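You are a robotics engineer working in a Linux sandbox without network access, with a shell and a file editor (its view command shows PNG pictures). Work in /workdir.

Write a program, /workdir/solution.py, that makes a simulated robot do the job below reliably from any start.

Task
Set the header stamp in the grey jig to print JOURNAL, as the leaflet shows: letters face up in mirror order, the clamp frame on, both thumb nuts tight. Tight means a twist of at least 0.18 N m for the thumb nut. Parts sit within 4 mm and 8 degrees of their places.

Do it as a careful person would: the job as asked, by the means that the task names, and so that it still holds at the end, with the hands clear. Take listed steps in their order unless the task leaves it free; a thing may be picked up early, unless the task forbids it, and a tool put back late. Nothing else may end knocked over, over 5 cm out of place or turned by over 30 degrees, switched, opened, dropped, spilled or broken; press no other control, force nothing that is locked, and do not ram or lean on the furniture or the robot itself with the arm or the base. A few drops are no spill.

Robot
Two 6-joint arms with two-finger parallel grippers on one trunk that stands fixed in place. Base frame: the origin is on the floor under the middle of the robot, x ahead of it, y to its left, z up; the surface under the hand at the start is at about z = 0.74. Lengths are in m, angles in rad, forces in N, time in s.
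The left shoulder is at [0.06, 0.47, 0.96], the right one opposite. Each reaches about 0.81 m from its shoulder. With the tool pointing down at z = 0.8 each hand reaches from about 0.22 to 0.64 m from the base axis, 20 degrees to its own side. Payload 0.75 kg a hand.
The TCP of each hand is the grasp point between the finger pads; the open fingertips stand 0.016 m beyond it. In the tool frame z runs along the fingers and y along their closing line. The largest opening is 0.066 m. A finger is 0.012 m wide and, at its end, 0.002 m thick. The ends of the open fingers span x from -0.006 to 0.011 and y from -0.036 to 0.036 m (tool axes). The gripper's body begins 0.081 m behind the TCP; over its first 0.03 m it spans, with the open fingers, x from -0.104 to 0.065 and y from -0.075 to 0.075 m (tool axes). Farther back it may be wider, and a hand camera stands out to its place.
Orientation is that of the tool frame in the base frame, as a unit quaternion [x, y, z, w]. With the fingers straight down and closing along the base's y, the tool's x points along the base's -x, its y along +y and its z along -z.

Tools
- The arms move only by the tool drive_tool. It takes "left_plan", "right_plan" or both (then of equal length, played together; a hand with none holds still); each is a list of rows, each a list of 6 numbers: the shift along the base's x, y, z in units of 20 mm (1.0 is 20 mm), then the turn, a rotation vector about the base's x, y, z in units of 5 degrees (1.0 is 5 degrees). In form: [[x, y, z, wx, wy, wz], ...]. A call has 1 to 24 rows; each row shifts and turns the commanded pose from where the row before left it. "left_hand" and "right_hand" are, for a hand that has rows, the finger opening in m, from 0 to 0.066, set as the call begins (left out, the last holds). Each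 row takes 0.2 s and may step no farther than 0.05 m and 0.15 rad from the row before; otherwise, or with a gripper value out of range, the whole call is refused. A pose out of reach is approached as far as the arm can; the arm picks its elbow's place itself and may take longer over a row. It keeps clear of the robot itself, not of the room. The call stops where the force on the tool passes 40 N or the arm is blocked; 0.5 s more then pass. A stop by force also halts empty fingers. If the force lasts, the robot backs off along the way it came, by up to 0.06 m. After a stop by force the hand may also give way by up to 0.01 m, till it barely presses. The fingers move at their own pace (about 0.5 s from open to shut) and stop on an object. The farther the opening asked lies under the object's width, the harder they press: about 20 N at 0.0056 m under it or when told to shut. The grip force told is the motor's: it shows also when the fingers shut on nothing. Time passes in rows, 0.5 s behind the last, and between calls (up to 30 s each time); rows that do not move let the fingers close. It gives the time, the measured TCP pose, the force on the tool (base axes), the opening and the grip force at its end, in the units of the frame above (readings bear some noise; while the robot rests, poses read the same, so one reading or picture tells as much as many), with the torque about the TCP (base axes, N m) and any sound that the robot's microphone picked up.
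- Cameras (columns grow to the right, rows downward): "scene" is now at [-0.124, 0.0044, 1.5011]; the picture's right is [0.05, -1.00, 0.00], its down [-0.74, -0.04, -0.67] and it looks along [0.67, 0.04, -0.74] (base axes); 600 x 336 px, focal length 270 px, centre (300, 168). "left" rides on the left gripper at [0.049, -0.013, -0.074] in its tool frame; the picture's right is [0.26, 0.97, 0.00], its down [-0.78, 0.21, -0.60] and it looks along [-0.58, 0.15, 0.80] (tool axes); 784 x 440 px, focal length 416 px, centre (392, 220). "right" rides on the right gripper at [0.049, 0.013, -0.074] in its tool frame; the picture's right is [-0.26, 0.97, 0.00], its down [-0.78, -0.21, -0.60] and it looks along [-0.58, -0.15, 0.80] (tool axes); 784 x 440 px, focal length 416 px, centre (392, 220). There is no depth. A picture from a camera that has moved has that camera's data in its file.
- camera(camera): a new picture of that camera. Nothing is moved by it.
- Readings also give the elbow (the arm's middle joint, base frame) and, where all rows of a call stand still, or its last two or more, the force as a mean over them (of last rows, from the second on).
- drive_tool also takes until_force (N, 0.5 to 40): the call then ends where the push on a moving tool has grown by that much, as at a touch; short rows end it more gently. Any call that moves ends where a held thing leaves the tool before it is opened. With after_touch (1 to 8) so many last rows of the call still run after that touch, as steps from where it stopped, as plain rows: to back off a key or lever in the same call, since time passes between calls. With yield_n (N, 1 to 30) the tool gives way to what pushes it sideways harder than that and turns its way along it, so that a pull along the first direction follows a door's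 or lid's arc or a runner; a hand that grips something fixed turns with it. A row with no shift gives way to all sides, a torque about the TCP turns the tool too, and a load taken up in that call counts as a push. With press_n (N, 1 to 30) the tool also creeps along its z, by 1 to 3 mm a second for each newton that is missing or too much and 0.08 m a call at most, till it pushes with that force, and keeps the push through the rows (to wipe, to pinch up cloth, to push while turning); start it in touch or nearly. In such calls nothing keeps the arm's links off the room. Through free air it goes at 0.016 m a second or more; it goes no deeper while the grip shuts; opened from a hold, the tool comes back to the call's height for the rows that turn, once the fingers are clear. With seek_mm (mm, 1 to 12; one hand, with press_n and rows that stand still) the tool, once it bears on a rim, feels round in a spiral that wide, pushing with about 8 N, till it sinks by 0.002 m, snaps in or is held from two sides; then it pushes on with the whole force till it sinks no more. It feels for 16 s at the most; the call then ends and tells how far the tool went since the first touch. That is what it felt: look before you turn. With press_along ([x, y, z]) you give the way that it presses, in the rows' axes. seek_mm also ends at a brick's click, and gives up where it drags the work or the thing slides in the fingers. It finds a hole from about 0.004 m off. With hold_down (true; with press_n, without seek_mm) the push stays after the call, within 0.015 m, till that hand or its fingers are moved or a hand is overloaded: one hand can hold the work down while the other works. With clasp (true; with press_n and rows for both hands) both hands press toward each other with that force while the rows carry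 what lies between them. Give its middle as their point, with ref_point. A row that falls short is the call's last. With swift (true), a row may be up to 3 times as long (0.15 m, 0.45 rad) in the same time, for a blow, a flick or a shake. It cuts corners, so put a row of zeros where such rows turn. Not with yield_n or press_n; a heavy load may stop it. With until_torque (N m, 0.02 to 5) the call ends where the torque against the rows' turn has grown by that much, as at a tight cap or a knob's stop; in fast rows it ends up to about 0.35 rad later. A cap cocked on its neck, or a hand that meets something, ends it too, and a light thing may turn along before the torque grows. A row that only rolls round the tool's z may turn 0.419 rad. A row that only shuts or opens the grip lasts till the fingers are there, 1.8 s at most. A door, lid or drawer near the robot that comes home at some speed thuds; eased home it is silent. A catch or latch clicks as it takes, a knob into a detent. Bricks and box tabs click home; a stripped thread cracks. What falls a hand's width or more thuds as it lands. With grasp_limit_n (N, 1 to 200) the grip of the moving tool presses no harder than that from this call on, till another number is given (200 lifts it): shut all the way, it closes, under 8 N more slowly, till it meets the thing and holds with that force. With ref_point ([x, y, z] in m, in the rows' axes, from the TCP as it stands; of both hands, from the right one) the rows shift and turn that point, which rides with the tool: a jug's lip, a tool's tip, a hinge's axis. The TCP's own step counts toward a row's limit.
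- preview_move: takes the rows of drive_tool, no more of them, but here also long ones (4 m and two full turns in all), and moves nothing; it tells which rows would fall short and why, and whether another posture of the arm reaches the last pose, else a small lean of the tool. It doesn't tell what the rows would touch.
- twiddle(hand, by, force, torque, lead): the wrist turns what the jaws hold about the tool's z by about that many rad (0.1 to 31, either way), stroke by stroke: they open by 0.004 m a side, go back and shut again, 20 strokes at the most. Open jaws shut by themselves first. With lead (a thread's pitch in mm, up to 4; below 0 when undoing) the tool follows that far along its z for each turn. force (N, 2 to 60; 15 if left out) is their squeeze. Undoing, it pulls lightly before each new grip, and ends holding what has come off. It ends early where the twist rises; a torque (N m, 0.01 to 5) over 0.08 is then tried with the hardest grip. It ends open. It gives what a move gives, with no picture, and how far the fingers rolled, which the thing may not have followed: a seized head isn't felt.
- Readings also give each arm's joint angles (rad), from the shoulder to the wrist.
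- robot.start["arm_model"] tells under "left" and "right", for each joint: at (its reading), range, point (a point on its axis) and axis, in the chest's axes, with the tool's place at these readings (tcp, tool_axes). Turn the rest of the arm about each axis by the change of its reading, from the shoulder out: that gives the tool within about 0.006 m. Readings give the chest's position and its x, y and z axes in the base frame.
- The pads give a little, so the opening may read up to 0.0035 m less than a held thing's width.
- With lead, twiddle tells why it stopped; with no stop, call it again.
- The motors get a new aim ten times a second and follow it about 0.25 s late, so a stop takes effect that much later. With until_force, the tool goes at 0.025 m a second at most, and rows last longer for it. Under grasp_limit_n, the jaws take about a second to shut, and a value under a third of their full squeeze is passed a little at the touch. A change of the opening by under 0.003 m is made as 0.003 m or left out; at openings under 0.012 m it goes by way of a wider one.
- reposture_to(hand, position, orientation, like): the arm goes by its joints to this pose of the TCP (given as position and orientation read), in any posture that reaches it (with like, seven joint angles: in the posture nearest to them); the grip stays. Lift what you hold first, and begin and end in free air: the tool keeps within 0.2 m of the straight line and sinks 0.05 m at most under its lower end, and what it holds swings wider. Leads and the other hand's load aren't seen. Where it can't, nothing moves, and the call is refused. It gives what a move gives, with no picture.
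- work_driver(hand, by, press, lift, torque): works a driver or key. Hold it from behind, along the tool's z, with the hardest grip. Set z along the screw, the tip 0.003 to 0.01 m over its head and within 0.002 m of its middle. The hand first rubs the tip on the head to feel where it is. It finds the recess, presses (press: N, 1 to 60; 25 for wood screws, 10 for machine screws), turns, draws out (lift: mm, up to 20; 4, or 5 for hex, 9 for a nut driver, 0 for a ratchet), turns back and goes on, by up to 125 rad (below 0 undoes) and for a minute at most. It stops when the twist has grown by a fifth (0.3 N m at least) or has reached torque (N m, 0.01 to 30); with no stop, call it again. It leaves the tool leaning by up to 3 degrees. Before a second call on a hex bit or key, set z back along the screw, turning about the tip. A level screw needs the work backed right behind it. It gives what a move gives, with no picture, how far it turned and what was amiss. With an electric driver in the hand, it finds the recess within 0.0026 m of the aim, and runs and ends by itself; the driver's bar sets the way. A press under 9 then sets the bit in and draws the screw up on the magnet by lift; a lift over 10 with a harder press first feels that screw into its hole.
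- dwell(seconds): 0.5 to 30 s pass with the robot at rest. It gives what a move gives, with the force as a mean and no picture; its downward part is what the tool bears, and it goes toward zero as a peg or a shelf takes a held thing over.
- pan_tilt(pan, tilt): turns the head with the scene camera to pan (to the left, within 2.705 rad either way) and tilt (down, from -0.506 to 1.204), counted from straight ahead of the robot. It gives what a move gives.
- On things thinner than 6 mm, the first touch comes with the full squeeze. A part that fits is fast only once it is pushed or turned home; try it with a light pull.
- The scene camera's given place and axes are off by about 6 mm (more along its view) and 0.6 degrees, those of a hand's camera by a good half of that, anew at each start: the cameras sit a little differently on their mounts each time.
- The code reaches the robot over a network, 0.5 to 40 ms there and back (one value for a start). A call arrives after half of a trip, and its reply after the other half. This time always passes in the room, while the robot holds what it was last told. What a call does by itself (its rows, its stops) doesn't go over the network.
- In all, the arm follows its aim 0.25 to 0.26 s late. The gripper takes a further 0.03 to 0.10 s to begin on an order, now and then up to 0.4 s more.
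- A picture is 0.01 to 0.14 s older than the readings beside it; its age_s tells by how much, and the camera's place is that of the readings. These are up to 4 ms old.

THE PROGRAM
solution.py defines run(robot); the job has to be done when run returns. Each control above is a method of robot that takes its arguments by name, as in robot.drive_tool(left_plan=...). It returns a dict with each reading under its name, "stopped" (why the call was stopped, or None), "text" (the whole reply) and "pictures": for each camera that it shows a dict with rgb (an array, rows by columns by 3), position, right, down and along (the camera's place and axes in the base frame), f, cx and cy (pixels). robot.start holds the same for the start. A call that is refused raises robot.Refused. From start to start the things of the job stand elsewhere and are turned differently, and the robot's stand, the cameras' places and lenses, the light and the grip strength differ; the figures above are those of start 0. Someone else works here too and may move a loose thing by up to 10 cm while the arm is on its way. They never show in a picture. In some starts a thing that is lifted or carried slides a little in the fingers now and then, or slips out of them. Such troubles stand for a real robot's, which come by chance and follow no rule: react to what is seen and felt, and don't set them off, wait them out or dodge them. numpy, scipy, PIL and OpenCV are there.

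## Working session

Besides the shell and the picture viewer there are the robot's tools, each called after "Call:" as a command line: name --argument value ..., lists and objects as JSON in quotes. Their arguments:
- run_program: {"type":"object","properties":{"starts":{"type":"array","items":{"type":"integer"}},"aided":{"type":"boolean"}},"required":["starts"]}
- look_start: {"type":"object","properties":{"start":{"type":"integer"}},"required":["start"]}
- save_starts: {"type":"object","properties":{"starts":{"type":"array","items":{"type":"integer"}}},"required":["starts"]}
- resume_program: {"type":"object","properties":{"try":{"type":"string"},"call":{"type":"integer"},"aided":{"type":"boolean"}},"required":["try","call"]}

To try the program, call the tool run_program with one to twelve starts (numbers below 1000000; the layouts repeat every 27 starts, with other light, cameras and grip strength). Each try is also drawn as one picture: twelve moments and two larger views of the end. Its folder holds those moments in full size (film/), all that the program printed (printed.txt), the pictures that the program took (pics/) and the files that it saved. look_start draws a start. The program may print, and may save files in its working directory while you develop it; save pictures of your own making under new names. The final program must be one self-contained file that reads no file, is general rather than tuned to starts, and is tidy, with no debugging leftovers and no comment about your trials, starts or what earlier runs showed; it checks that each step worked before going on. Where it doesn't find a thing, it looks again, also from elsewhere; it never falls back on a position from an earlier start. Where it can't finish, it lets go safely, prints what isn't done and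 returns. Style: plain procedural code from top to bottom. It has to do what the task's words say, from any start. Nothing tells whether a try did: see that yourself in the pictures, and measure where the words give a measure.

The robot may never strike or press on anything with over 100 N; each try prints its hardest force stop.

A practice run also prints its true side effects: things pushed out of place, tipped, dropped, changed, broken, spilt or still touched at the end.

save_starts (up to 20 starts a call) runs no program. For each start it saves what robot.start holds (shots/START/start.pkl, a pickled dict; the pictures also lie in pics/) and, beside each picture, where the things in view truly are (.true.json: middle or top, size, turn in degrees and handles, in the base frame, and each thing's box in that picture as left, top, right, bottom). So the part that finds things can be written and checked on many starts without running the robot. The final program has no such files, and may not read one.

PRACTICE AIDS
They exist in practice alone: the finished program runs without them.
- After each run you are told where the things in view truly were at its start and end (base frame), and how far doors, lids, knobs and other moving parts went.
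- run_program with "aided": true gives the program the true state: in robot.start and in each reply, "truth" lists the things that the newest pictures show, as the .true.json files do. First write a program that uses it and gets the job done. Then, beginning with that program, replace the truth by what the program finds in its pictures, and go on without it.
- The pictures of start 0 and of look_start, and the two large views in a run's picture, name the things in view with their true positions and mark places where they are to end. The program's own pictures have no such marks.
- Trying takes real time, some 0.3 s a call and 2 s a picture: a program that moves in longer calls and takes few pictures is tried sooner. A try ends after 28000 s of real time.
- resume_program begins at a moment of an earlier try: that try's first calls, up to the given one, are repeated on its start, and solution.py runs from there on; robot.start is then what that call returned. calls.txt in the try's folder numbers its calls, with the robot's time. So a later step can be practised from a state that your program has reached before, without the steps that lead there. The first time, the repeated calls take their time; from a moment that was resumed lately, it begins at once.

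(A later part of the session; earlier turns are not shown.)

```bash
cd /workdir && cat src/g_job.py; cat dev/hooks.py; cat dev/t3.py; cat dev/p2.py; cat dev/x3.py; cat dev/x5.py
```

```text
# ---------------------------------------------------------------- the job

RESTING = np.diag(np.r_[2, 2, 1.5, 0.015, 0.015, 0.05] ** 2)
TIGHT, WRIST_FRICTION, STROKE, NUT_GAP = 0.18, 0.04, 2.85, 38.0
IN_HAND = np.diag(np.r_[2, 0.6, 2, 0.03, 0.1, 0.03] ** 2)


def lose(part):
    part.last, part.pose, part.done = part.pose if part.pose is not None else part.last, None, False


def pick(world, part):
    """Looks at a part from above its grip, takes it and checks the hold. Gives the arm that holds it, or None."""
    for _ in range(3):
        plan, before = plan_pick(world, part), part.pose
        if not np.isfinite(plan.cost):
            return None
        arm, tool = plan.arm, part.pose @ inv(plan.grip)
        make_way(world, arm)
        travel(world, arm, moved(tool, max(40, CLEAR - 6 - lowest(arm, tool)) * tool[:3, 2] / tool[2, 2]), WIDE)
        view = look(world, arm)
        if not refind(world, view, part, RESTING * (5 if part.fallen else 1)):
            lose(part)
        notice(world, view, part.fallen)
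        if part.pose is None and part.fallen:
            world.mirages.append(carry(before, part.shape.points).mean(0))
        if part.pose is None or seated(world, part) or part.unread and not part.fallen:
            return None
        if part.shape is NUT:
            part.pose = part.pose @ pose(R=turn(Z, -yaw_of(inv(before) @ part.pose)))
        change = between(before, part.pose)
        if norm(change[:3]) + 60 * norm(change[3:]) < 9:
            break
    else:
        return None
    if not line_up(world, arm, plan.grip, moved(part.pose, 4 * Z), 1.4, gap=plan.width + OPENING):
        return None
    sink(world, arm, plan.grip, part.pose)
    set_fingers(world, arm, 0)
    if abs(arm.gap - plan.width + 1.5) > 3.5:
        set_fingers(world, arm, plan.width + OPENING)
        return None
    arm.load, arm.grip, arm.width = part, inv(tool_of(arm)) @ part.pose, plan.width
    lose(part)
    return arm


def measure_grip(world, arm, view):
    """Measures how the part sits in the fingers, also where it has slid. False where the view doesn't show it there."""
    tool, shape = tool_of(arm), arm.load.shape
    guess, axes = tool @ arm.grip, np.kron(np.eye(2), tool[:3, :3])
    doubt = axes @ IN_HAND @ axes.T
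    fit = fit_edges(view, shape, guess, guess, doubt)
    if fit.score < 0.58:
        starts = [match_colours(view, shape, guess, 4 * doubt, (), None)]
        starts += [moved(guess, tool[:3, :3] @ (x, 0, z)) for x in np.arange(-6, 6.1, 1.5) for z in (-3, 0, 3)]
        slid = max((fit_edges(view, shape, T, guess, 4 * doubt) for T in starts), key=lambda fit: fit.score)
        fit = slid if slid.score > max(0.55, fit.score + 0.06) else fit
    if fit.count < 30 or fit.score < 0.45:
        return False
    arm.grip = inv(tool) @ fit.pose
    return True


def letter_place(world, letter, packed=False):
    """A letter's y in the pocket: against its neighbour as that stands, or with the whole row packed to the right end."""
    k = WORD.index(letter)
    end = -POCKET_END + sum(WIDTH[other] for other in WORD[:k])
    if k and not packed and world.parts[WORD[k - 1]].pose is not None:
        end = max(end, (inv(world.stamp.pose) @ world.parts[WORD[k - 1]].pose)[1, 3] + WIDTH[WORD[k - 1]] / 2)
    return end + WIDTH[letter] / 2


def goal_of(world, part):
    if part.name in WORD:
        return world.stamp.pose @ pose((0, letter_place(world, part.name), FLOOR))
    if part.shape is FRAME:
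        return world.stamp.pose @ pose(RIM * Z)
    return world.stamp.pose @ pose((0, part.side * STUD_Y, THREAD_TOP))


def insert_letter(world, arm, goal):
    """Lowers the held letter into the pocket beside its neighbour, and pushes the row together with it."""
    letter = arm.load.name
    room = POCKET_END - letter_place(world, letter) - WIDTH[letter] / 2
    aside = min(3.5, room / 2 + 0.3)
    if not (line_up(world, arm, arm.grip, goal @ pose((0, max(aside, 3), 37)), 1.6)
            and line_up(world, arm, arm.grip, goal @ pose((0, aside, 11)), 0.9)
            and work_down(world, arm, goal @ pose((0, aside, -0.5)), 3.5)):
        return False
    if letter != WORD[-1]:
        tool, along = goal @ pose((0, aside, -0.5)) @ inv(arm.grip), world.stamp.pose[:2, 1]
        before = (inv(world.stamp.pose) @ tool_of(arm) @ arm.grip)[1, 3]
        push = min(12, before - letter_place(world, letter, True) + 3)
        swing(world, arm, tool, [(*(-share * push * along), 0) for share in (0.35, 0.7, 1)])
        after = (inv(world.stamp.pose) @ tool_of(arm) @ arm.grip)[1, 3]
        swing(world, arm, tool, [(*((after - before) * along), 0)])
    return True


def insert_frame(world, arm, goal):
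    return (line_up(world, arm, arm.grip, moved(goal, 29 * Z), 0.8, 70)
            and all(work_down(world, arm, moved(goal, height * Z), enough) for height, enough in ((16, 4), (9, 4), (-2, 7))))


def start_nut(world, arm, goal):
    return line_up(world, arm, arm.grip, moved(goal, 9 * Z), 0.7) and work_down(world, arm, moved(goal, -Z), 3.5)


def put_down(world, arm, spot):
    line_up(world, arm, arm.grip, moved(spot, 5 * Z), 3)
    return sink(world, arm, arm.grip, moved(spot, -2.5 * Z)) < 8


def way_in(part, final):
    """The height from which a part is looked at before it is lowered, and what lowers it."""
    if not final:
        return 25, put_down
    return (55, insert_letter) if part.name in WORD else (45, insert_frame) if part.shape is FRAME else (26, start_nut)


def place(world, arm):
    """Takes the held part to its goal, or else to a free spot or back where it was, and lets go there."""
    part = arm.load
    for attempt in range(7):
        part.goal = goal_of(world, part)
        plan = plan_place(world, arm, attempt < 5)
        if not np.isfinite(plan.cost):
            plan = Bag(final=False, place=part.last)
        height, put = way_in(part, plan.final)
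        hover = moved(plan.place, height * Z) @ inv(arm.grip)
        travel(world, arm, hover)
        if not holding(arm):
            break
        before, stamp = arm.grip, world.stamp.pose
        seen = measure_grip(world, arm, look(world, arm))
        change = between(before, arm.grip)
        if attempt < 6 and (norm(change[:3]) + 40 * norm(change[3:]) > 6 or not seen and attempt < 1):
            continue
        if put(world, arm, world.stamp.pose @ inv(stamp) @ plan.place) or attempt == 6:
            part.pose, arm.load = tool_of(arm) @ arm.grip, None
            set_fingers(world, arm, arm.width + OPENING)
            travel(world, arm, hover)
            set_fingers(world, arm, WIDE)
            view = look(world, arm)
            if part.fallen or not refind(world, view, part, RESTING):
                lose(part)
                notice(world, view)
            elif plan.final and part.name in WORD[1:]:
                refind(world, view, world.parts[WORD[WORD.index(part.name) - 1]], RESTING)
            return
        if not holding(arm):
            break
    part.last, arm.load = tool_of(arm), None
    travel(world, arm, aloft(arm, tool_of(arm)), WIDE)


def seated(world, part):
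    miss = between(goal_of(world, part), part.pose)
    if part.shape is NUT:
        return norm(miss[:2]) < 5 and -10 < miss[2] < 3 and lean_of(part.pose) < 8
    if part.shape is FRAME:
        return norm(miss[:2]) < 3 and abs(miss[2]) < 2 and lean_of(part.pose) < 2.5
    slack = (inv(world.stamp.pose) @ part.pose)[1, 3] - letter_place(world, part.name, True)
    return (abs(miss[0]) < 2 and -2.5 < slack < {"A": 2, "L": 5}.get(part.name, 6) and abs(miss[2]) < 2.5
            and lean_of(part.pose) < 4 and abs(miss[5]) < 0.1 and not part.fallen)


def find(world, part):
    return any(find_frame(world) if part.shape is FRAME else search(world, [part], 12, again) for again in (False, True))


def fit_part(world, part):
    """Brings a part to its seat, from wherever it lies or comes to lie."""
    for _ in range(14):
        if part.pose is None and not find(world, part):
            return False
        if part.unread and not part.fallen:
            read_label(world, part)
            part.unread = False
        if seated(world, part):
            return True
        part.goal = goal_of(world, part)
        arm = pick(world, part)
        if arm is not None:
            place(world, arm)
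    return part.pose is not None and seated(world, part)


def row_stands(world):
    """Looks the row over. A letter that no view shows standing in the pocket is to be set anew, with all after it."""
    def stands(part):
        x, _, z = (inv(world.stamp.pose) @ part.pose)[:3, 3]
        return abs(x) < 2.5 and abs(z - FLOOR) < 3 and lean_of(part.pose) < 6

    doubted, middle = [world.parts[letter] for letter in WORD], carry(world.stamp.pose, 60 * Z)
    for yaw in (0, 50, 100):
        view = look_at(world, nearer_arm(world, middle), middle, 170, yaw) if doubted else None
        if view is not None:
            doubted = [part for part in doubted if not (refind(world, view, part, RESTING) and stands(part))]
    for part in doubted:
        lose(part)
        for letter in WORD[WORD.index(part.name):]:
            world.parts[letter].done = False
    return not doubted


def grip_nut(world, arm, pads, wrist):
    """Lets go of a nut on its stud, rolls the wrist to an angle, and grips the nut anew. pads: where the pads are to be."""
    if holding(arm):
        set_fingers(world, arm, NUT_GAP)
    follow(world, arm, lift_path(arm, max(2, pads[2, 3] + PAD + 14 - tool_of(arm)[2, 3])))
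    if abs(wrist - arm.q[5]) > 0.1:
        roll(world, arm, wrist - arm.q[5])
    q = read_joints(arm, pads @ pose(-PAD * Z))
    goal = true_tool(arm, np.r_[q[:5], wrist]) @ pose(PAD * Z)
    line_up(world, arm, pose(PAD * Z), goal, 1.1, gap=NUT_GAP)
    miss = between(goal, tool_of(arm) @ pose(PAD * Z))
    if norm(miss[:2]) > 3 or abs(miss[2]) > 3.5:
        return False
    set_fingers(world, arm, 0)
    return holding(arm)


def twist_tight(world, arm, pads):
    """Twists a run-down nut on in small steps, from fresh grips, till the fingers only slip. Gives the twists felt."""
    peaks = []
    while len(peaks) < 5 or len(peaks) < 10 and sorted(peaks)[-2] < TIGHT + WRIST_FRICTION < max(peaks) + 0.08:
        twists = [0.0]
        if grip_nut(world, arm, pads, arm.q[5] if arm.q[5] < STROKE - 0.4 else -STROKE):
            while len(twists) < 6 and roll(world, arm, 0.065) and holding(arm):
                twists.append(arm.twist)
        peaks.append(max(twists))
    return sorted(peaks)[-2] - WRIST_FRICTION


def tighten(world, nut):
    """Runs a nut down its stud, stroke by stroke, and twists it tight."""
    middle = carry(world.stamp.pose, (0, nut.side * STUD_Y, FRAME_TOP + 11))
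    arm = nearer_arm(world, middle)
    outward = (middle - arm.shoulder) * [1, 1, 0] / norm((middle - arm.shoulder)[:2])
    leans = np.arange(0, 14, 0.5)
    choices = np.array([pose(middle, turn(np.cross(outward, Z), lean) @ DOWN) for lean in leans])
    pads = choices[(strain(arm, choices @ pose(-PAD * Z)) + (leans / 5) ** 2).argmin()]
    hover = moved(pads @ pose(-PAD * Z), 30 * Z)
    make_way(world, arm)
    travel(world, arm, true_tool(arm, np.r_[read_joints(arm, hover)[:5], np.clip(arm.q[5], -2, 2)]), WIDE)
    arm.width, misses = NUT_WIDTH, 0
    set_fingers(world, arm, NUT_GAP)
    for _ in range(12):
        misses = 0 if grip_nut(world, arm, pads, -STROKE) else misses + 1
        if misses == 3 or not misses and not roll(world, arm, 2 * STROKE, until_torque=0.08):
            break
    twist = twist_tight(world, arm, pads) if misses < 3 else 0.0
    if holding(arm):
        set_fingers(world, arm, NUT_GAP)
    travel(world, arm, moved(tool_of(arm), 30 * Z))
    set_fingers(world, arm, WIDE)
    nut.pose, nut.fallen = pose(middle - 11 * Z), False
    if not refind(world, look(world, arm), nut, RESTING + np.diag(np.r_[0, 0, 4, 0, 0, 0])):
        lose(nut)
        return False
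    return twist >= TIGHT and nut.pose[2, 3] < TABLE + FRAME_TOP + 2.5


def new_world(robot):
    world = Bag(robot=robot, parts=new_parts(), rests=[], mirages=[], bare=np.zeros(GROUND.shape[:2], bool),
                yaws=cycle((20, 60, -20, 90, 40)))
    world.arms = [Bag(name=name, shoulder=np.array([60, 470 * side, 960.0]), errors=np.zeros(15), load=None)
                  for name, side in SHOULDER_SIDE.items()]
    take_readings(world, robot.start)
    for arm in world.arms:
        reset_aim(arm)
        arm.mount = inv(tool_of(arm)) @ camera_pose(robot.start["pictures"][arm.name])
    world.parts["first nut"].side, world.parts["second nut"].side = SIDES
    return world


def assemble(world):
    """Fits the parts in their order: the letters, the frame, and each nut, which is then tightened."""
    for _ in range(20):
        part = next((part for part in world.parts.values() if not part.done), None)
        if part is None:
            return
        if part.shape is not FRAME or row_stands(world):
            if not fit_part(world, part):
                return
            part.done = part.shape is not NUT or tighten(world, part)


def stand_clear(world):
    for arm in world.arms:
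        if arm.load is not None:
            travel(world, arm, moved(arm.load.last, 25 * Z) @ inv(arm.grip))
            put_down(world, arm, arm.load.last)
            arm.load = None
        if arm.gap < NUT_GAP:
            set_fingers(world, arm, arm.gap + OPENING)
        park(world, arm)


def run(robot):
    world = new_world(robot)
    try:
        if any(find_stamp(world) for _ in range(2)):
            find_frame(world)
            search(world, [part for part in world.parts.values() if part.shape is not FRAME], 9)
            assemble(world)
    except robot.Refused as refusal:
        print("The robot refused a move:", refusal)
    stand_clear(world)
    left = [part.name for part in world.parts.values() if not part.done]
    print("Not done: " + ", ".join(left) if left else "JOURNAL is set, the frame is on and both nuts are tight.")


# ======== dev hooks
import pickle, time, traceback, base64
DEV = Bag(log=open('log.txt', 'w'), calls=0, t=0, truth=[], n=0, world=None, views=[], t0=time.time())
np.set_printoptions(precision=2, suppress=True, linewidth=200)
def say(*a): print(f'[{DEV.calls} {DEV.t:.0f}s]', *a, file=DEV.log, flush=True)
def fmt(s): return ' '.join(f'{v:.1f}' for v in np.r_[s[:3], np.degrees(s[3:])])
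def pp(T): return 'None' if T is None else fmt(between(np.eye(4), T))
class Proxy:
    def __init__(s, r): s.r = r; s.start = r.start; s.Refused = r.Refused
    def __getattr__(s, k):
        def f(**kw):
            r = getattr(s.r, k)(**kw); DEV.calls += 1; DEV.t = r.get('t', DEV.t); DEV.last = r
            if r.get('truth'): DEV.truth = r['truth']
            extra = [l for l in r['text'].split('\n') if not l.startswith(('t:', 'left_', 'right_', 'chest', 'head', 'left joints', 'right joints')) and l.strip()]
            if k != 'camera' and (extra or r['stopped']): say('   !', k, r['stopped'], ' | '.join(extra)[:420])
            return r
        return f
def true_miss(T, shape):
    name, z = ('thumb nut', 6.5) if shape is NUT else ('clamp frame', 4) if shape is FRAME else ('header stamp block', 0) if shape is STAMP else ('letter block', 16.5)
    c = carry(T, z * Z); L = [t for t in DEV.truth if t['name'] == name]
    if not L: return ''
    t = min(L, key=lambda t: norm(np.array(t['centre']) * 1000 - c))
    return f"| truth-est {np.round(np.array(t['centre']) * 1000 - c, 1)} yaw {(t['yaw'] + 90 - yaw_of(T) + 90) % 180 - 90:.1f} tilt {t.get('tilt')}"
def snap(view, items, tag, sc=1):
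    im = cv2.resize(np.ascontiguousarray(view.rgb[:, :, ::-1]).astype(np.uint8), None, fx=sc, fy=sc, interpolation=cv2.INTER_CUBIC)
    for k, (sh, T) in enumerate(items):
        P, _ = seen_edges(view, sh, T, [i for j, i in enumerate(items) if j != k])
        for u in (project(view, carry(T, P)) + .5) * sc - .5: cv2.circle(im, tuple(int(x) for x in np.round(u * 16)), 9, [(0, 255, 0), (255, 255, 0), (0, 255, 255)][k % 3], -1, cv2.LINE_AA, 4)
    cv2.putText(im, f'{DEV.calls} {tag}', (3, 14), 0, .5, (0, 255, 255), 1); cv2.imwrite(f'd{DEV.calls:03d}_{tag}.jpg', im)
def wrap(name, after=None, before=None):
    if name not in globals(): return
    f = globals()[name]
    def g(*a, **k):
        if before: before(*a, **k)
        r = f(*a, **k)
        if after: after(r, *a, **k)
        return r
    globals()[name] = g
DEV.fits = []
def _loc(r, *a, **k): DEV.fit = r; DEV.fits = DEV.fits[-60:] + [r]
wrap('locate', _loc); wrap('fit_edges', _loc)
def fs(): return f'score {DEV.fit.score:.2f} alike {getattr(DEV.fit, "alike", 0):.2f} n {DEV.fit.count}'
def _bs(w, arm, v): DEV.fit = None; DEV.sp = w.stamp.pose
def _ss(r, w, arm, v):
    if DEV.fit: say('  stamp', arm.name, r, fs(), 'seen-model', fmt(between(DEV.sp, DEV.fit.pose)), 'rest', fmt(between(w.stamp.pose, true_camera(arm, arm.q) @ w.sights[-1].pose)) if r else '')
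wrap('sight_stamp', _ss, _bs)
def _lk(v, w, arm): DEV.views.append(Bag(call=DEV.calls, rgb=v.rgb.astype(np.uint8), cam=v.cam, f=v.f, centre=v.centre, tool=tool_of(arm), gap=arm.gap, arm=arm.name, truth=DEV.truth))
wrap('look', _lk)
def _br(w, v, p, *a, **k): DEV.was = p.pose
def _rf(r, w, v, p, *a, **k):
    if r: DEV.fit = next(f for f in DEV.fits if f.pose is p.pose)
    say('  refind', p.name, r, fs(), 'moved', fmt(between(DEV.was, DEV.fit.pose)), true_miss(DEV.fit.pose, p.shape)); snap(v, [(p.shape, DEV.fit.pose)] + standing(w, p), 'refind')
wrap('refind', _rf, _br)
def _bg(w, arm, v): DEV.was = tool_of(arm) @ arm.grip; DEV.fits = []
def _mg(r, w, arm, v):
    DEV.fit = min(DEV.fits, key=lambda f: norm(between(f.pose, tool_of(arm) @ arm.grip))) if r else max(DEV.fits, key=lambda f: f.score)
    say('  grip', r, fs(), 'moved', fmt(between(DEV.was, DEV.fit.pose)), f'gap {arm.gap:.1f}', true_miss(DEV.fit.pose, arm.load.shape)); snap(v, [(arm.load.shape, DEV.fit.pose)] + standing(w), 'grip')
wrap('measure_grip', _mg, _bg)
def _bn(w, v, *a): DEV.known = {n: p.pose for n, p in w.parts.items()}
def _nt(r, w, v, *a):
    for n, p in w.parts.items():
        if p.pose is not DEV.known[n]: say('  noticed', n, 'FALLEN' * bool(p.fallen), pp(p.pose), f'lean {lean_of(p.pose):.0f}', true_miss(p.pose, p.shape)); p.last is not None and snap(v, [(p.shape, p.pose)], 'notice')
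wrap('notice', _nt, _bn)
def _pl(r, w, x, *a): say(' plan', x.name, 'NONE' if not np.isfinite(r.cost) else f'{r.arm.name} cost {r.cost:.1f} final {r.final} w {r.width} tool in part {np.round(inv(r.grip)[:3, 3], 1)} z {np.round(inv(r.grip)[:3, 2], 2)} x {np.round(inv(r.grip)[:3, 0], 1)} to {pp(r.place)} lean {lean_of(r.place):.0f}')
wrap('plan_pick', _pl); wrap('plan_place', _pl)
wrap('learn_miss', lambda r, arm, T, g: g < .89 and say('      miss', fmt(between(T, tool_of(arm))), f'elbow {arm.q[2] - BENT:.2f}'))
wrap('line_up', lambda r, w, arm, grip, goal, *a, **k: say('   line_up', r, fmt(between(goal, tool_of(arm) @ grip)), f'z {goal[2, 3] - TABLE:.1f}'))
wrap('sink', lambda r, w, arm, grip, goal: say('   sink', fmt(between(goal, tool_of(arm) @ grip)), 'in stamp', pp(inv(w.stamp.pose) @ tool_of(arm) @ grip)))
wrap('travel', lambda r, w, arm, T, *a, **k: say('    travel', arm.name, r, np.round(T[:3, 3]), 'miss', fmt(between(T, tool_of(arm))), f'gap {arm.gap:.1f}'))
wrap('set_fingers', lambda r, w, arm, g: say('   fingers', g, f'-> {arm.gap:.1f} force', DEV.last[arm.name + '_grasp_force']))
wrap('seated', lambda r, w, p: say(' SEATED', p.name, r, fmt(between(goal_of(w, p), p.pose)), 'in stamp', pp(inv(w.stamp.pose) @ p.pose)))
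wrap('roll', lambda r, w, arm, a, **k: a > 0 and say(f'   roll {a:.2f}', r, f'q5 {arm.q[5]:.2f} twist {arm.twist:.2f} gap {arm.gap:.1f} pads', np.round(carry(inv(w.stamp.pose) @ tool_of(arm), PAD * Z), 1)))
wrap('swing', lambda r, w, arm, T, sh: say('   swing', len(sh), np.round(sh[-1 if len(sh) < 5 else 0], 1), 'in stamp', pp(inv(w.stamp.pose) @ tool_of(arm) @ arm.grip)))
wrap('row_stands', lambda r, w: say('ROW', r)); wrap('read_label', lambda r, w, p: say(' LABEL', p.name, p.unread, pp(p.pose)))
wrap('twist_tight', lambda r, *a: say(f' TWIST {r:.2f}'))
wrap('tighten', lambda r, w, p: say('TIGHT', p.name, r, p.pose is not None and (pp(inv(w.stamp.pose) @ p.pose), true_miss(p.pose, NUT)), [t['yaw'] for t in DEV.truth if t['name'] == 'thumb nut']), lambda w, p: _fp(w, p))
wrap('scan', lambda r, v, sh, *a: say(' scan', [pp(T) for T in r]))
wrap('find_stamp', lambda r, w: say('STAMP', r, pp(w.stamp.pose), [a.errors * np.r_[[1e3] * 6, [1] * 6, [1e3] * 3] for a in w.arms]))
def _state(w):
    return dict(stamp=w.stamp, sights=w.sights, arms=w.arms, doubt=w.doubt, bare=np.packbits(w.bare), rests=[T for _, T in w.rests],
                parts={n: {k: v for k, v in vars(p).items() if k not in ('shape', 'tools', 'widths', 'efforts', 'turns', 'fuss')} for n, p in w.parts.items()})
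def _fp(w, p):
    say('PART', p.name, f'real {time.time() - DEV.t0:.0f}s cpu {time.process_time():.0f}s'); DEV.world = w
    if all(a.load is None for a in w.arms): pickle.dump(_state(w), open(f'state_{DEV.calls}.pkl', 'wb'))
wrap('fit_part', lambda r, w, p: say('DONE', p.name, r), _fp)
def restore(robot, blob):
    s = pickle.loads(base64.b64decode(blob)); w = Bag(robot=robot, parts=new_parts(), stamp=s['stamp'], sights=s['sights'], arms=s['arms'], doubt=s['doubt'], rests=[(REST, T) for T in s['rests']], mirages=[], yaws=cycle((20, 60, -20, 90, 40)))
    w.bare = np.unpackbits(s['bare'])[:GROUND[..., 0].size].reshape(GROUND.shape[:2]) > 0
    for n, d in s['parts'].items():
        vars(w.parts[n]).update(d)
        if n in WORD and w.parts[n].fallen: w.parts[n].shape = BLANKS[n]
    return w
_run = run
def run(robot):
    try:
        if 'STATE' in globals():
            DEV.calls = CALL; w = restore(Proxy(robot), STATE)
            experiment(w)
        else: _run(Proxy(robot))
    except Exception:
        say(traceback.format_exc()); print(traceback.format_exc()[-600:])
    say('END', f'real {time.time() - DEV.t0:.0f}s cpu {time.process_time():.0f}s')
    pickle.dump(DEV.views, open('views.pkl', 'wb'))
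exec(open('dev/load.py').read())
run=sys.argv[1];V=pickle.load(open(f'runs/{run}/views.pkl','rb'));kind=sys.argv[3];calls=list(map(int,sys.argv[4:]))
ims=[];GOOD=[];_s=share_in_colour;_f=fit_edges;LAST=[0]
def fit_edges(*a):
    LAST[0]=_f(*a);return LAST[0]
def share_in_colour(*a):
    LAST[0].share=_s(*a);GOOD.append(LAST[0]);return LAST[0].share
for v in V:
    if calls and v.call not in calls: continue
    w=load_world(sys.argv[2]);p=w.parts['first nut' if kind=='nut' else kind];p.pose=None
    GOOD.clear();view=mkview(v);t0=time.time();colours=view.colours[0]
    view.wood=wood = np.median(colours[view.free & (colours[..., 2] > 0.15)], 0)
    S=NUT if kind=='nut' else BLANKS[kind]
    notice_fallen(w,view,p,colours[...,2]>wood[2]+.28 if S is NUT else letter_signs(view,colours[...,1]-wood[1],colours[...,2]-wood[2],True)&~letter_signs(view,colours[...,1]-wood[1],colours[...,2]-wood[2],False));out=[];seen=[]
    name='thumb nut' if S is NUT else 'letter block'
    for f in sorted(GOOD,key=evidence)[::-1]:
        c=carry(f.pose,(6.5 if S is NUT else 16.5)*Z);L=[t for t in v.truth if t['name']==name]
        if any(norm(c-a)<20 and abs(lean_of(f.pose)-b)<40 for a,b in seen): continue
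        seen.append((c,lean_of(f.pose)))
        t=min(L,key=lambda t:norm(np.array(t['centre'])*1000-c)) if L else None
        e=np.array(t['centre'])*1000-c-[7,3,0] if t else np.ones(3)*99
        u=np.clip(project(view,c).astype(int),55,(729,385));im=draw(view,[(S,f.pose)],2,(u[0]-55,u[1]-55,u[0]+55,u[1]+55));cv2.putText(im,f'{v.call} {f.score:.2f}',(2,12),0,.45,(0,255,255));ims.append(im)
        out.append(f"{f.score:.2f} n{f.count} c{f.share:.2f} "+(f"[e{norm(e):.0f} {lean_of(f.pose):.0f}/{t.get('tilt')}]" if norm(e)<20 else 'X'))
    vis=[t.get('tilt') for t in v.truth if t['name']==name and (t.get('tilt') or 0)>30 and in_view(view,project(view,np.array([t['centre']])*1000-[7,3,0]))[0] and norm(np.array(t['centre'])*1000-view.cam[:3,3])<360]
    print(v.call,f'{time.time()-t0:.0f}s',vis,' | '.join(out),flush=True)
if ims: sheet(ims,7,'v/a.png')
exec(open('dev/load.py').read())
rng=np.random.default_rng(int(sys.argv[1]));kind=sys.argv[2]
for n in range(int(sys.argv[3])):
    w=load_world(['runs/015_start9/state_124.pkl','runs/015_start22/state_127.pkl'][n%2] if kind!='nut' else ['runs/015_start9/state_387.pkl','runs/015_start22/state_267.pkl'][n%2])
    p=w.parts['first nut' if kind=='nut' else 'R'];p.fallen=True
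    if kind!='nut': p.shape=BLANKS['R']
    p.pose=None;maps=height_maps(w,p)
    while True:
        xy=np.r_[rng.uniform(260,560),w.stamp.pose[1,3]+rng.uniform(-300,300),TABLE]
        if maps[3][tuple(cells(xy))]<12: break
    R=[turn(X,180),turn(X,90)][rng.integers(2)] if kind=='nut' else [turn(X,90),turn(X,-90),turn(Y,100),turn(Y,-100),turn(X,180),turn(X,180),turn(X,180)][rng.integers(7)]
    p.pose=lying(p,pose(xy+Z*(0 if maps[0][tuple(cells(xy))]<1 else 3),turn(Z,rng.uniform(0,360))),R);out=f'{xy[:2].round()} lean {lean_of(p.pose):.0f}:'
    for k in range(6):
        p.goal=goal_of(w,p);t=time.time();pl=plan_pick(w,p)
        if not np.isfinite(pl.cost): out+=' NONE';break
        out+=f" [{pl.arm.name[0]} c{pl.cost:.0f} {slant(p.pose@inv(pl.grip)):.0f}>{min(slant(pl.place@p.turns@inv(pl.grip))):.0f} lean {lean_of(pl.place):.0f} {time.time()-t:.0f}s]"
        if pl.final: break
        p.pose=pl.place
        if lean_of(p.pose)<20:
            p.fallen=False;p.pose=pose([*p.pose[:2,3],TABLE],turn(Z,yaw_of(p.pose)));p.shape=NUT if kind=='nut' else LETTERS['R']
    print(out,flush=True)

def drop(w, name, where, R=np.eye(3), moving=None, test=False):
    p = w.parts[name]; arm = None
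    for _ in range(3):
        if p.pose is None: find_frame(w) if p.shape is FRAME else search(w, [p], 6)
        if p.pose is None: return
        p.goal = w.stamp.pose @ pose((0, 0, FLOOR + 10)) if name in WORD and not test else goal_of(w, p)
        start = p.pose
        arm = pick(w, p)
        if arm: break
    if not arm: return
    if test:
        for _ in range(2):
            travel(w, arm, moved(p.goal, 55 * Z) @ inv(arm.grip))
            line_up(w, arm, arm.grip, p.goal @ pose((0, 3, 37)), 1.0); line_up(w, arm, arm.grip, p.goal @ pose((0, 3, 11)), 0.6)
    T = pose(where(start), R @ start[:3, :3]) if not test else p.goal @ pose((6, 8, 30))
    travel(w, arm, T @ inv(arm.grip))
    if moving is None: set_fingers(w, arm, 66)
    else: drive(w, arm, [np.r_[moving, 0, 0, 0]], 66)
    arm.load = None; at = T[:3, 3] * [1, 1, 0] + TABLE * Z
    kind = 'letter block' if name in WORD else 'clamp frame' if name == 'frame' else 'thumb nut'
    for n, yaw in enumerate((20, 100, -60)):
        look_at(w, nearer_arm(w, at), at, (270, 220, 180)[n], yaw, 10)
        L = [t for t in DEV.truth if t['name'] == kind and not any(q.pose is not None and norm(np.array(t['centre'][:2]) * 1000 - q.pose[:2, 3]) < 14 for q in w.parts.values())
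             and not any(norm(np.array(t['centre']) * 1000 - c) < 8 for c in DEV.fallen)]
        say('DROPPED', name, T[:3, 3], L)
        if L: at = np.array(L[0]['centre']) * 1000
    DEV.fallen.append(at)
def experiment(w):
    take_readings(w, w.robot.start); DEV.fallen = []
    drop(w, 'R', None, test=True)
    drop(w, 'N', lambda T: T[:3, 3] + [0, 0, 60], turn(X, 30), (0, -30, 10))
    drop(w, 'A', lambda T: np.array([350, 60, 800]), turn(Y, 35), (60, 0, 10))
    drop(w, 'L', lambda T: carry(w.stamp.pose, (-10, 40, 75)), np.eye(3), (0, -40, 5))
    drop(w, 'first nut', lambda T: np.array([400, 120, 810]), turn(Y, -25), (0, -100, 5))
    drop(w, 'second nut', lambda T: carry(w.stamp.pose, (-5, -85, 75)))
    pickle.dump(_state(w), open('state_end.pkl', 'wb'))
    overview(w)

def experiment(w):
    take_readings(w, w.robot.start)
    for n in ('L', 'R', 'N', 'A', 'L', 'second nut'):
        p = w.parts[n]
        for _ in range(5):
            if p.pose is None and not search(w, [p], 6): break
            if not p.fallen: break
            p.goal = goal_of(w, p); arm = pick(w, p)
            if arm is not None: place(w, arm)
        say('STOOD', n, pp(p.pose), p.fallen)
        if p.unread and p.pose is not None and not p.fallen: read_label(w, p)
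        _fp(w, p)
```

```bash
cd /workdir && cat dev/load.py && cat dev/ed.py && cat dev/sm.sh && ls runs | tail -20 && grep -n "noticed\|refind\|STOOD" runs/020_start9/log.txt | cut -c1-220 | head -70
```

```text
import glob as _g
for f in sorted(_g.glob('/workdir/src/*.py'))+['/workdir/dev/vis.py']: exec(compile(open(f).read(),f,'exec'))
def edit(p, pairs):
    s=open(p).read()
    for a,b in pairs:
        if isinstance(a,tuple): a=s[s.index(a[0]):s.index(a[1],s.index(a[0])) if a[1] else None]
        assert a in s,a
        s=s.replace(a,b)
    open(p,'w').write(s)
grep -E 'SEATED|DONE|TIGHT|TWIST|END|False|!|Trace|Error|NONE' $1/log.txt | grep -v 'stamp .* False\|DONE.*True\|roll .* False' | cut -c1-${2:-150}
004_start0
005_start25
006_start15
006_start17
007_start15
008_start6
009_start6
010_start1
010_start6
011_start1
012_start1
013_start1
014_start1
015_start22
015_start9
016_start9
017_start9
018_start9
019_start9
020_start9
7:[307 757s]   refind L False score 0.00 alike 0.00 n 0 moved 0.0 0.0 0.0 0.0 0.0 0.0 | truth-est [-5.5  3.9 -2.3] yaw 5.6 tilt 180
12:[313 802s]   noticed A FALLEN 506.2 -25.6 776.5 0.1 101.2 0.6 lean 101 | truth-est [ -7.4 -15.4  12.7] yaw -1.8 tilt 0
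22:[324 868s] STOOD L None True
27:[326 879s]   refind R True score 0.84 alike 0.69 n 71 moved 1.5 0.8 -0.1 0.2 0.1 -1.0 | truth-est [ 6.8  1.8 -1. ] yaw -0.3 tilt 73
28:[326 879s]   noticed L FALLEN 523.7 -14.8 796.9 76.9 75.9 -64.1 lean 100 | truth-est [-8.6 -9.9 -8.1] yaw 88.6 tilt 0
45:[339 920s]   noticed R FALLEN 282.6 37.9 748.4 88.5 22.8 23.8 lean 90 | truth-est [ 8.2  1.4 -0.3] yaw -0.4 tilt 90
49:[342 932s]   refind R True score 0.94 alike 0.60 n 44 moved 0.4 -0.1 0.8 -0.2 0.1 -0.1 | truth-est [ 7.8  1.5 -1.1] yaw -0.2 tilt 90
64:[354 956s]   noticed R FALLEN 411.4 -81.0 749.8 69.1 -70.0 -67.1 lean 91 | truth-est [ 8.1  3.2 -1.6] yaw -1.5 tilt 90
67:[356 962s]   refind R True score 0.95 alike 0.69 n 32 moved 0.0 0.2 -0.1 0.1 -0.2 -0.1 | truth-est [ 8.   3.  -1.5] yaw -1.3 tilt 90
82:[367 978s]   noticed R FALLEN 412.0 -81.6 749.8 68.7 -70.8 -68.0 lean 91 | truth-est [ 7.5  2.5 -1.6] yaw -1.2 tilt 90
85:[369 985s]   refind R True score 0.91 alike 0.70 n 39 moved 0.1 0.3 -0.4 0.1 -0.2 0.1 | truth-est [ 7.4  2.2 -1.1] yaw -1.2 tilt 90
100:[380 1000s]   noticed R FALLEN 409.4 -78.6 749.9 69.4 -70.1 -69.1 lean 91 | truth-est [ 8.1  2.5 -1.8] yaw 0.1 tilt 90
103:[382 1007s]   refind R True score 0.93 alike 0.70 n 38 moved 0.3 -0.0 0.0 0.1 -0.3 -0.3 | truth-est [ 7.8  2.4 -1.7] yaw 0.5 tilt 90
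118:[393 1024s]   noticed R FALLEN 412.1 -79.8 749.8 68.5 -71.1 -68.3 lean 91 | truth-est [ 7.4  2.6 -1.6] yaw -1.8 tilt 90
119:[393 1024s] STOOD R 412.1 -79.8 749.8 68.5 -71.1 -68.3 True
124:[397 1040s]   refind N True score 0.89 alike 0.02 n 64 moved 1.4 -0.1 -0.9 0.2 -0.3 -0.8 | truth-est [7.2 2.3 0.2] yaw 0.5 tilt 90
139:[408 1056s]   noticed N FALLEN 280.8 13.8 748.3 29.3 110.0 110.3 lean 90 | truth-est [7.9 2.  0.6] yaw 0.4 tilt 90
143:[411 1068s]   refind N True score 0.91 alike 0.23 n 44 moved 0.3 0.2 0.6 -0.3 0.1 -0.1 | truth-est [7.6 1.7 0.1] yaw 0.6 tilt 90
159:[423 1088s]   noticed N FALLEN 313.8 -78.7 749.7 29.6 -110.5 -109.8 lean 90 | truth-est [ 7.5  2.5 -0.6] yaw -0.6 tilt 90
162:[425 1095s]   refind N True score 0.91 alike 0.09 n 50 moved -0.3 0.2 0.1 0.1 0.4 -0.8 | truth-est [ 7.7  2.2 -0.7] yaw -0.1 tilt 90
178:[437 1113s]   noticed N FALLEN 310.8 -80.8 749.7 27.8 -109.9 -108.5 lean 90 | truth-est [ 7.7  2.6 -0.7] yaw -2.9 tilt 90
181:[439 1121s]   refind N True score 0.94 alike 0.28 n 37 moved 0.2 0.2 -0.5 -0.1 -0.3 -0.2 | truth-est [ 7.4  2.4 -0.1] yaw -2.5 tilt 90
196:[450 1137s]   noticed N FALLEN 312.2 -78.7 749.6 29.4 -110.6 -110.6 lean 90 | truth-est [ 8.   2.3 -0.6] yaw 0.3 tilt 90
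199:[452 1145s]   refind N True score 0.95 alike 0.28 n 34 moved 0.1 -0.2 0.1 -0.1 -0.1 -0.2 | truth-est [ 7.9  2.5 -0.7] yaw 0.6 tilt 90
214:[463 1162s] STOOD N None True
221:[463 1162s] STOOD A 506.2 -25.6 776.5 0.1 101.2 0.6 True
226:[466 1180s]   refind L True score 0.63 alike 0.01 n 69 moved -0.0 0.6 -0.9 0.2 0.8 0.2 | truth-est [ -8.6 -10.5  -7.2] yaw 89.4 tilt 0
236:[472 1220s]   refind L False score 0.28 alike 0.76 n 87 moved -13.3 6.9 3.3 -0.0 1.6 -0.4 | truth-est [  4.9 -20.4 -10.4] yaw -87.3 tilt 0
250:[488 1363s] STOOD L None True
256:[491 1381s]   refind second nut True score 0.81 alike 0.72 n 127 moved 0.1 5.1 -12.8 1.3 -158.9 -83.4 | truth-est [8.2 2.7 0.3] yaw -9.0 tilt 151
257:[491 1381s]   noticed N FALLEN 457.6 -23.3 770.2 179.5 -1.8 -0.3 lean 180 | truth-est [8.4 0.4 2.3] yaw 42.0 tilt 180
258:[491 1381s]   noticed L FALLEN 463.8 -45.7 789.2 -179.1 -0.5 2.8 lean 178 | truth-est [  2.8  22.4 -16.7] yaw 51.6 tilt 180
263:[493 1413s]   refind second nut True score 0.86 alike 0.72 n 108 moved -0.0 0.3 -0.7 -0.0 0.2 1.3 | truth-est [8.2 2.4 0.9] yaw -53.8 tilt 151
278:[504 1440s]   noticed second nut FALLEN 290.8 24.5 754.0 -0.0 179.9 -0.2 lean 180 | truth-est [7.2 2.5 1.5] yaw -31.7 tilt 166
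282:[507 1459s]   refind second nut True score 0.86 alike 0.49 n 166 moved 0.6 -0.6 0.3 0.1 1.1 -0.0 | truth-est [6.7 3.1 1.2] yaw 72.4 tilt 166
300:[525 1508s]   noticed second nut FALLEN 341.1 74.9 754.8 90.4 -3.8 -3.8 lean 90 | truth-est [ 8.5  2.6 -1.7] yaw 88.9 tilt 90
304:[527 1531s]   refind second nut True score 0.73 alike 0.70 n 164 moved 1.1 0.4 -0.7 -0.6 0.1 -0.8 | truth-est [ 7.5  2.1 -1.1] yaw 89.7 tilt 90
325:[545 1582s]   noticed second nut  393.6 71.0 739.5 0.0 0.0 0.0 lean 0 | truth-est [ 8.4  2.  -0. ] yaw -30.0 tilt 0
326:[545 1582s] STOOD second nut 393.6 71.0 739.5 0.0 0.0 0.0 False
```

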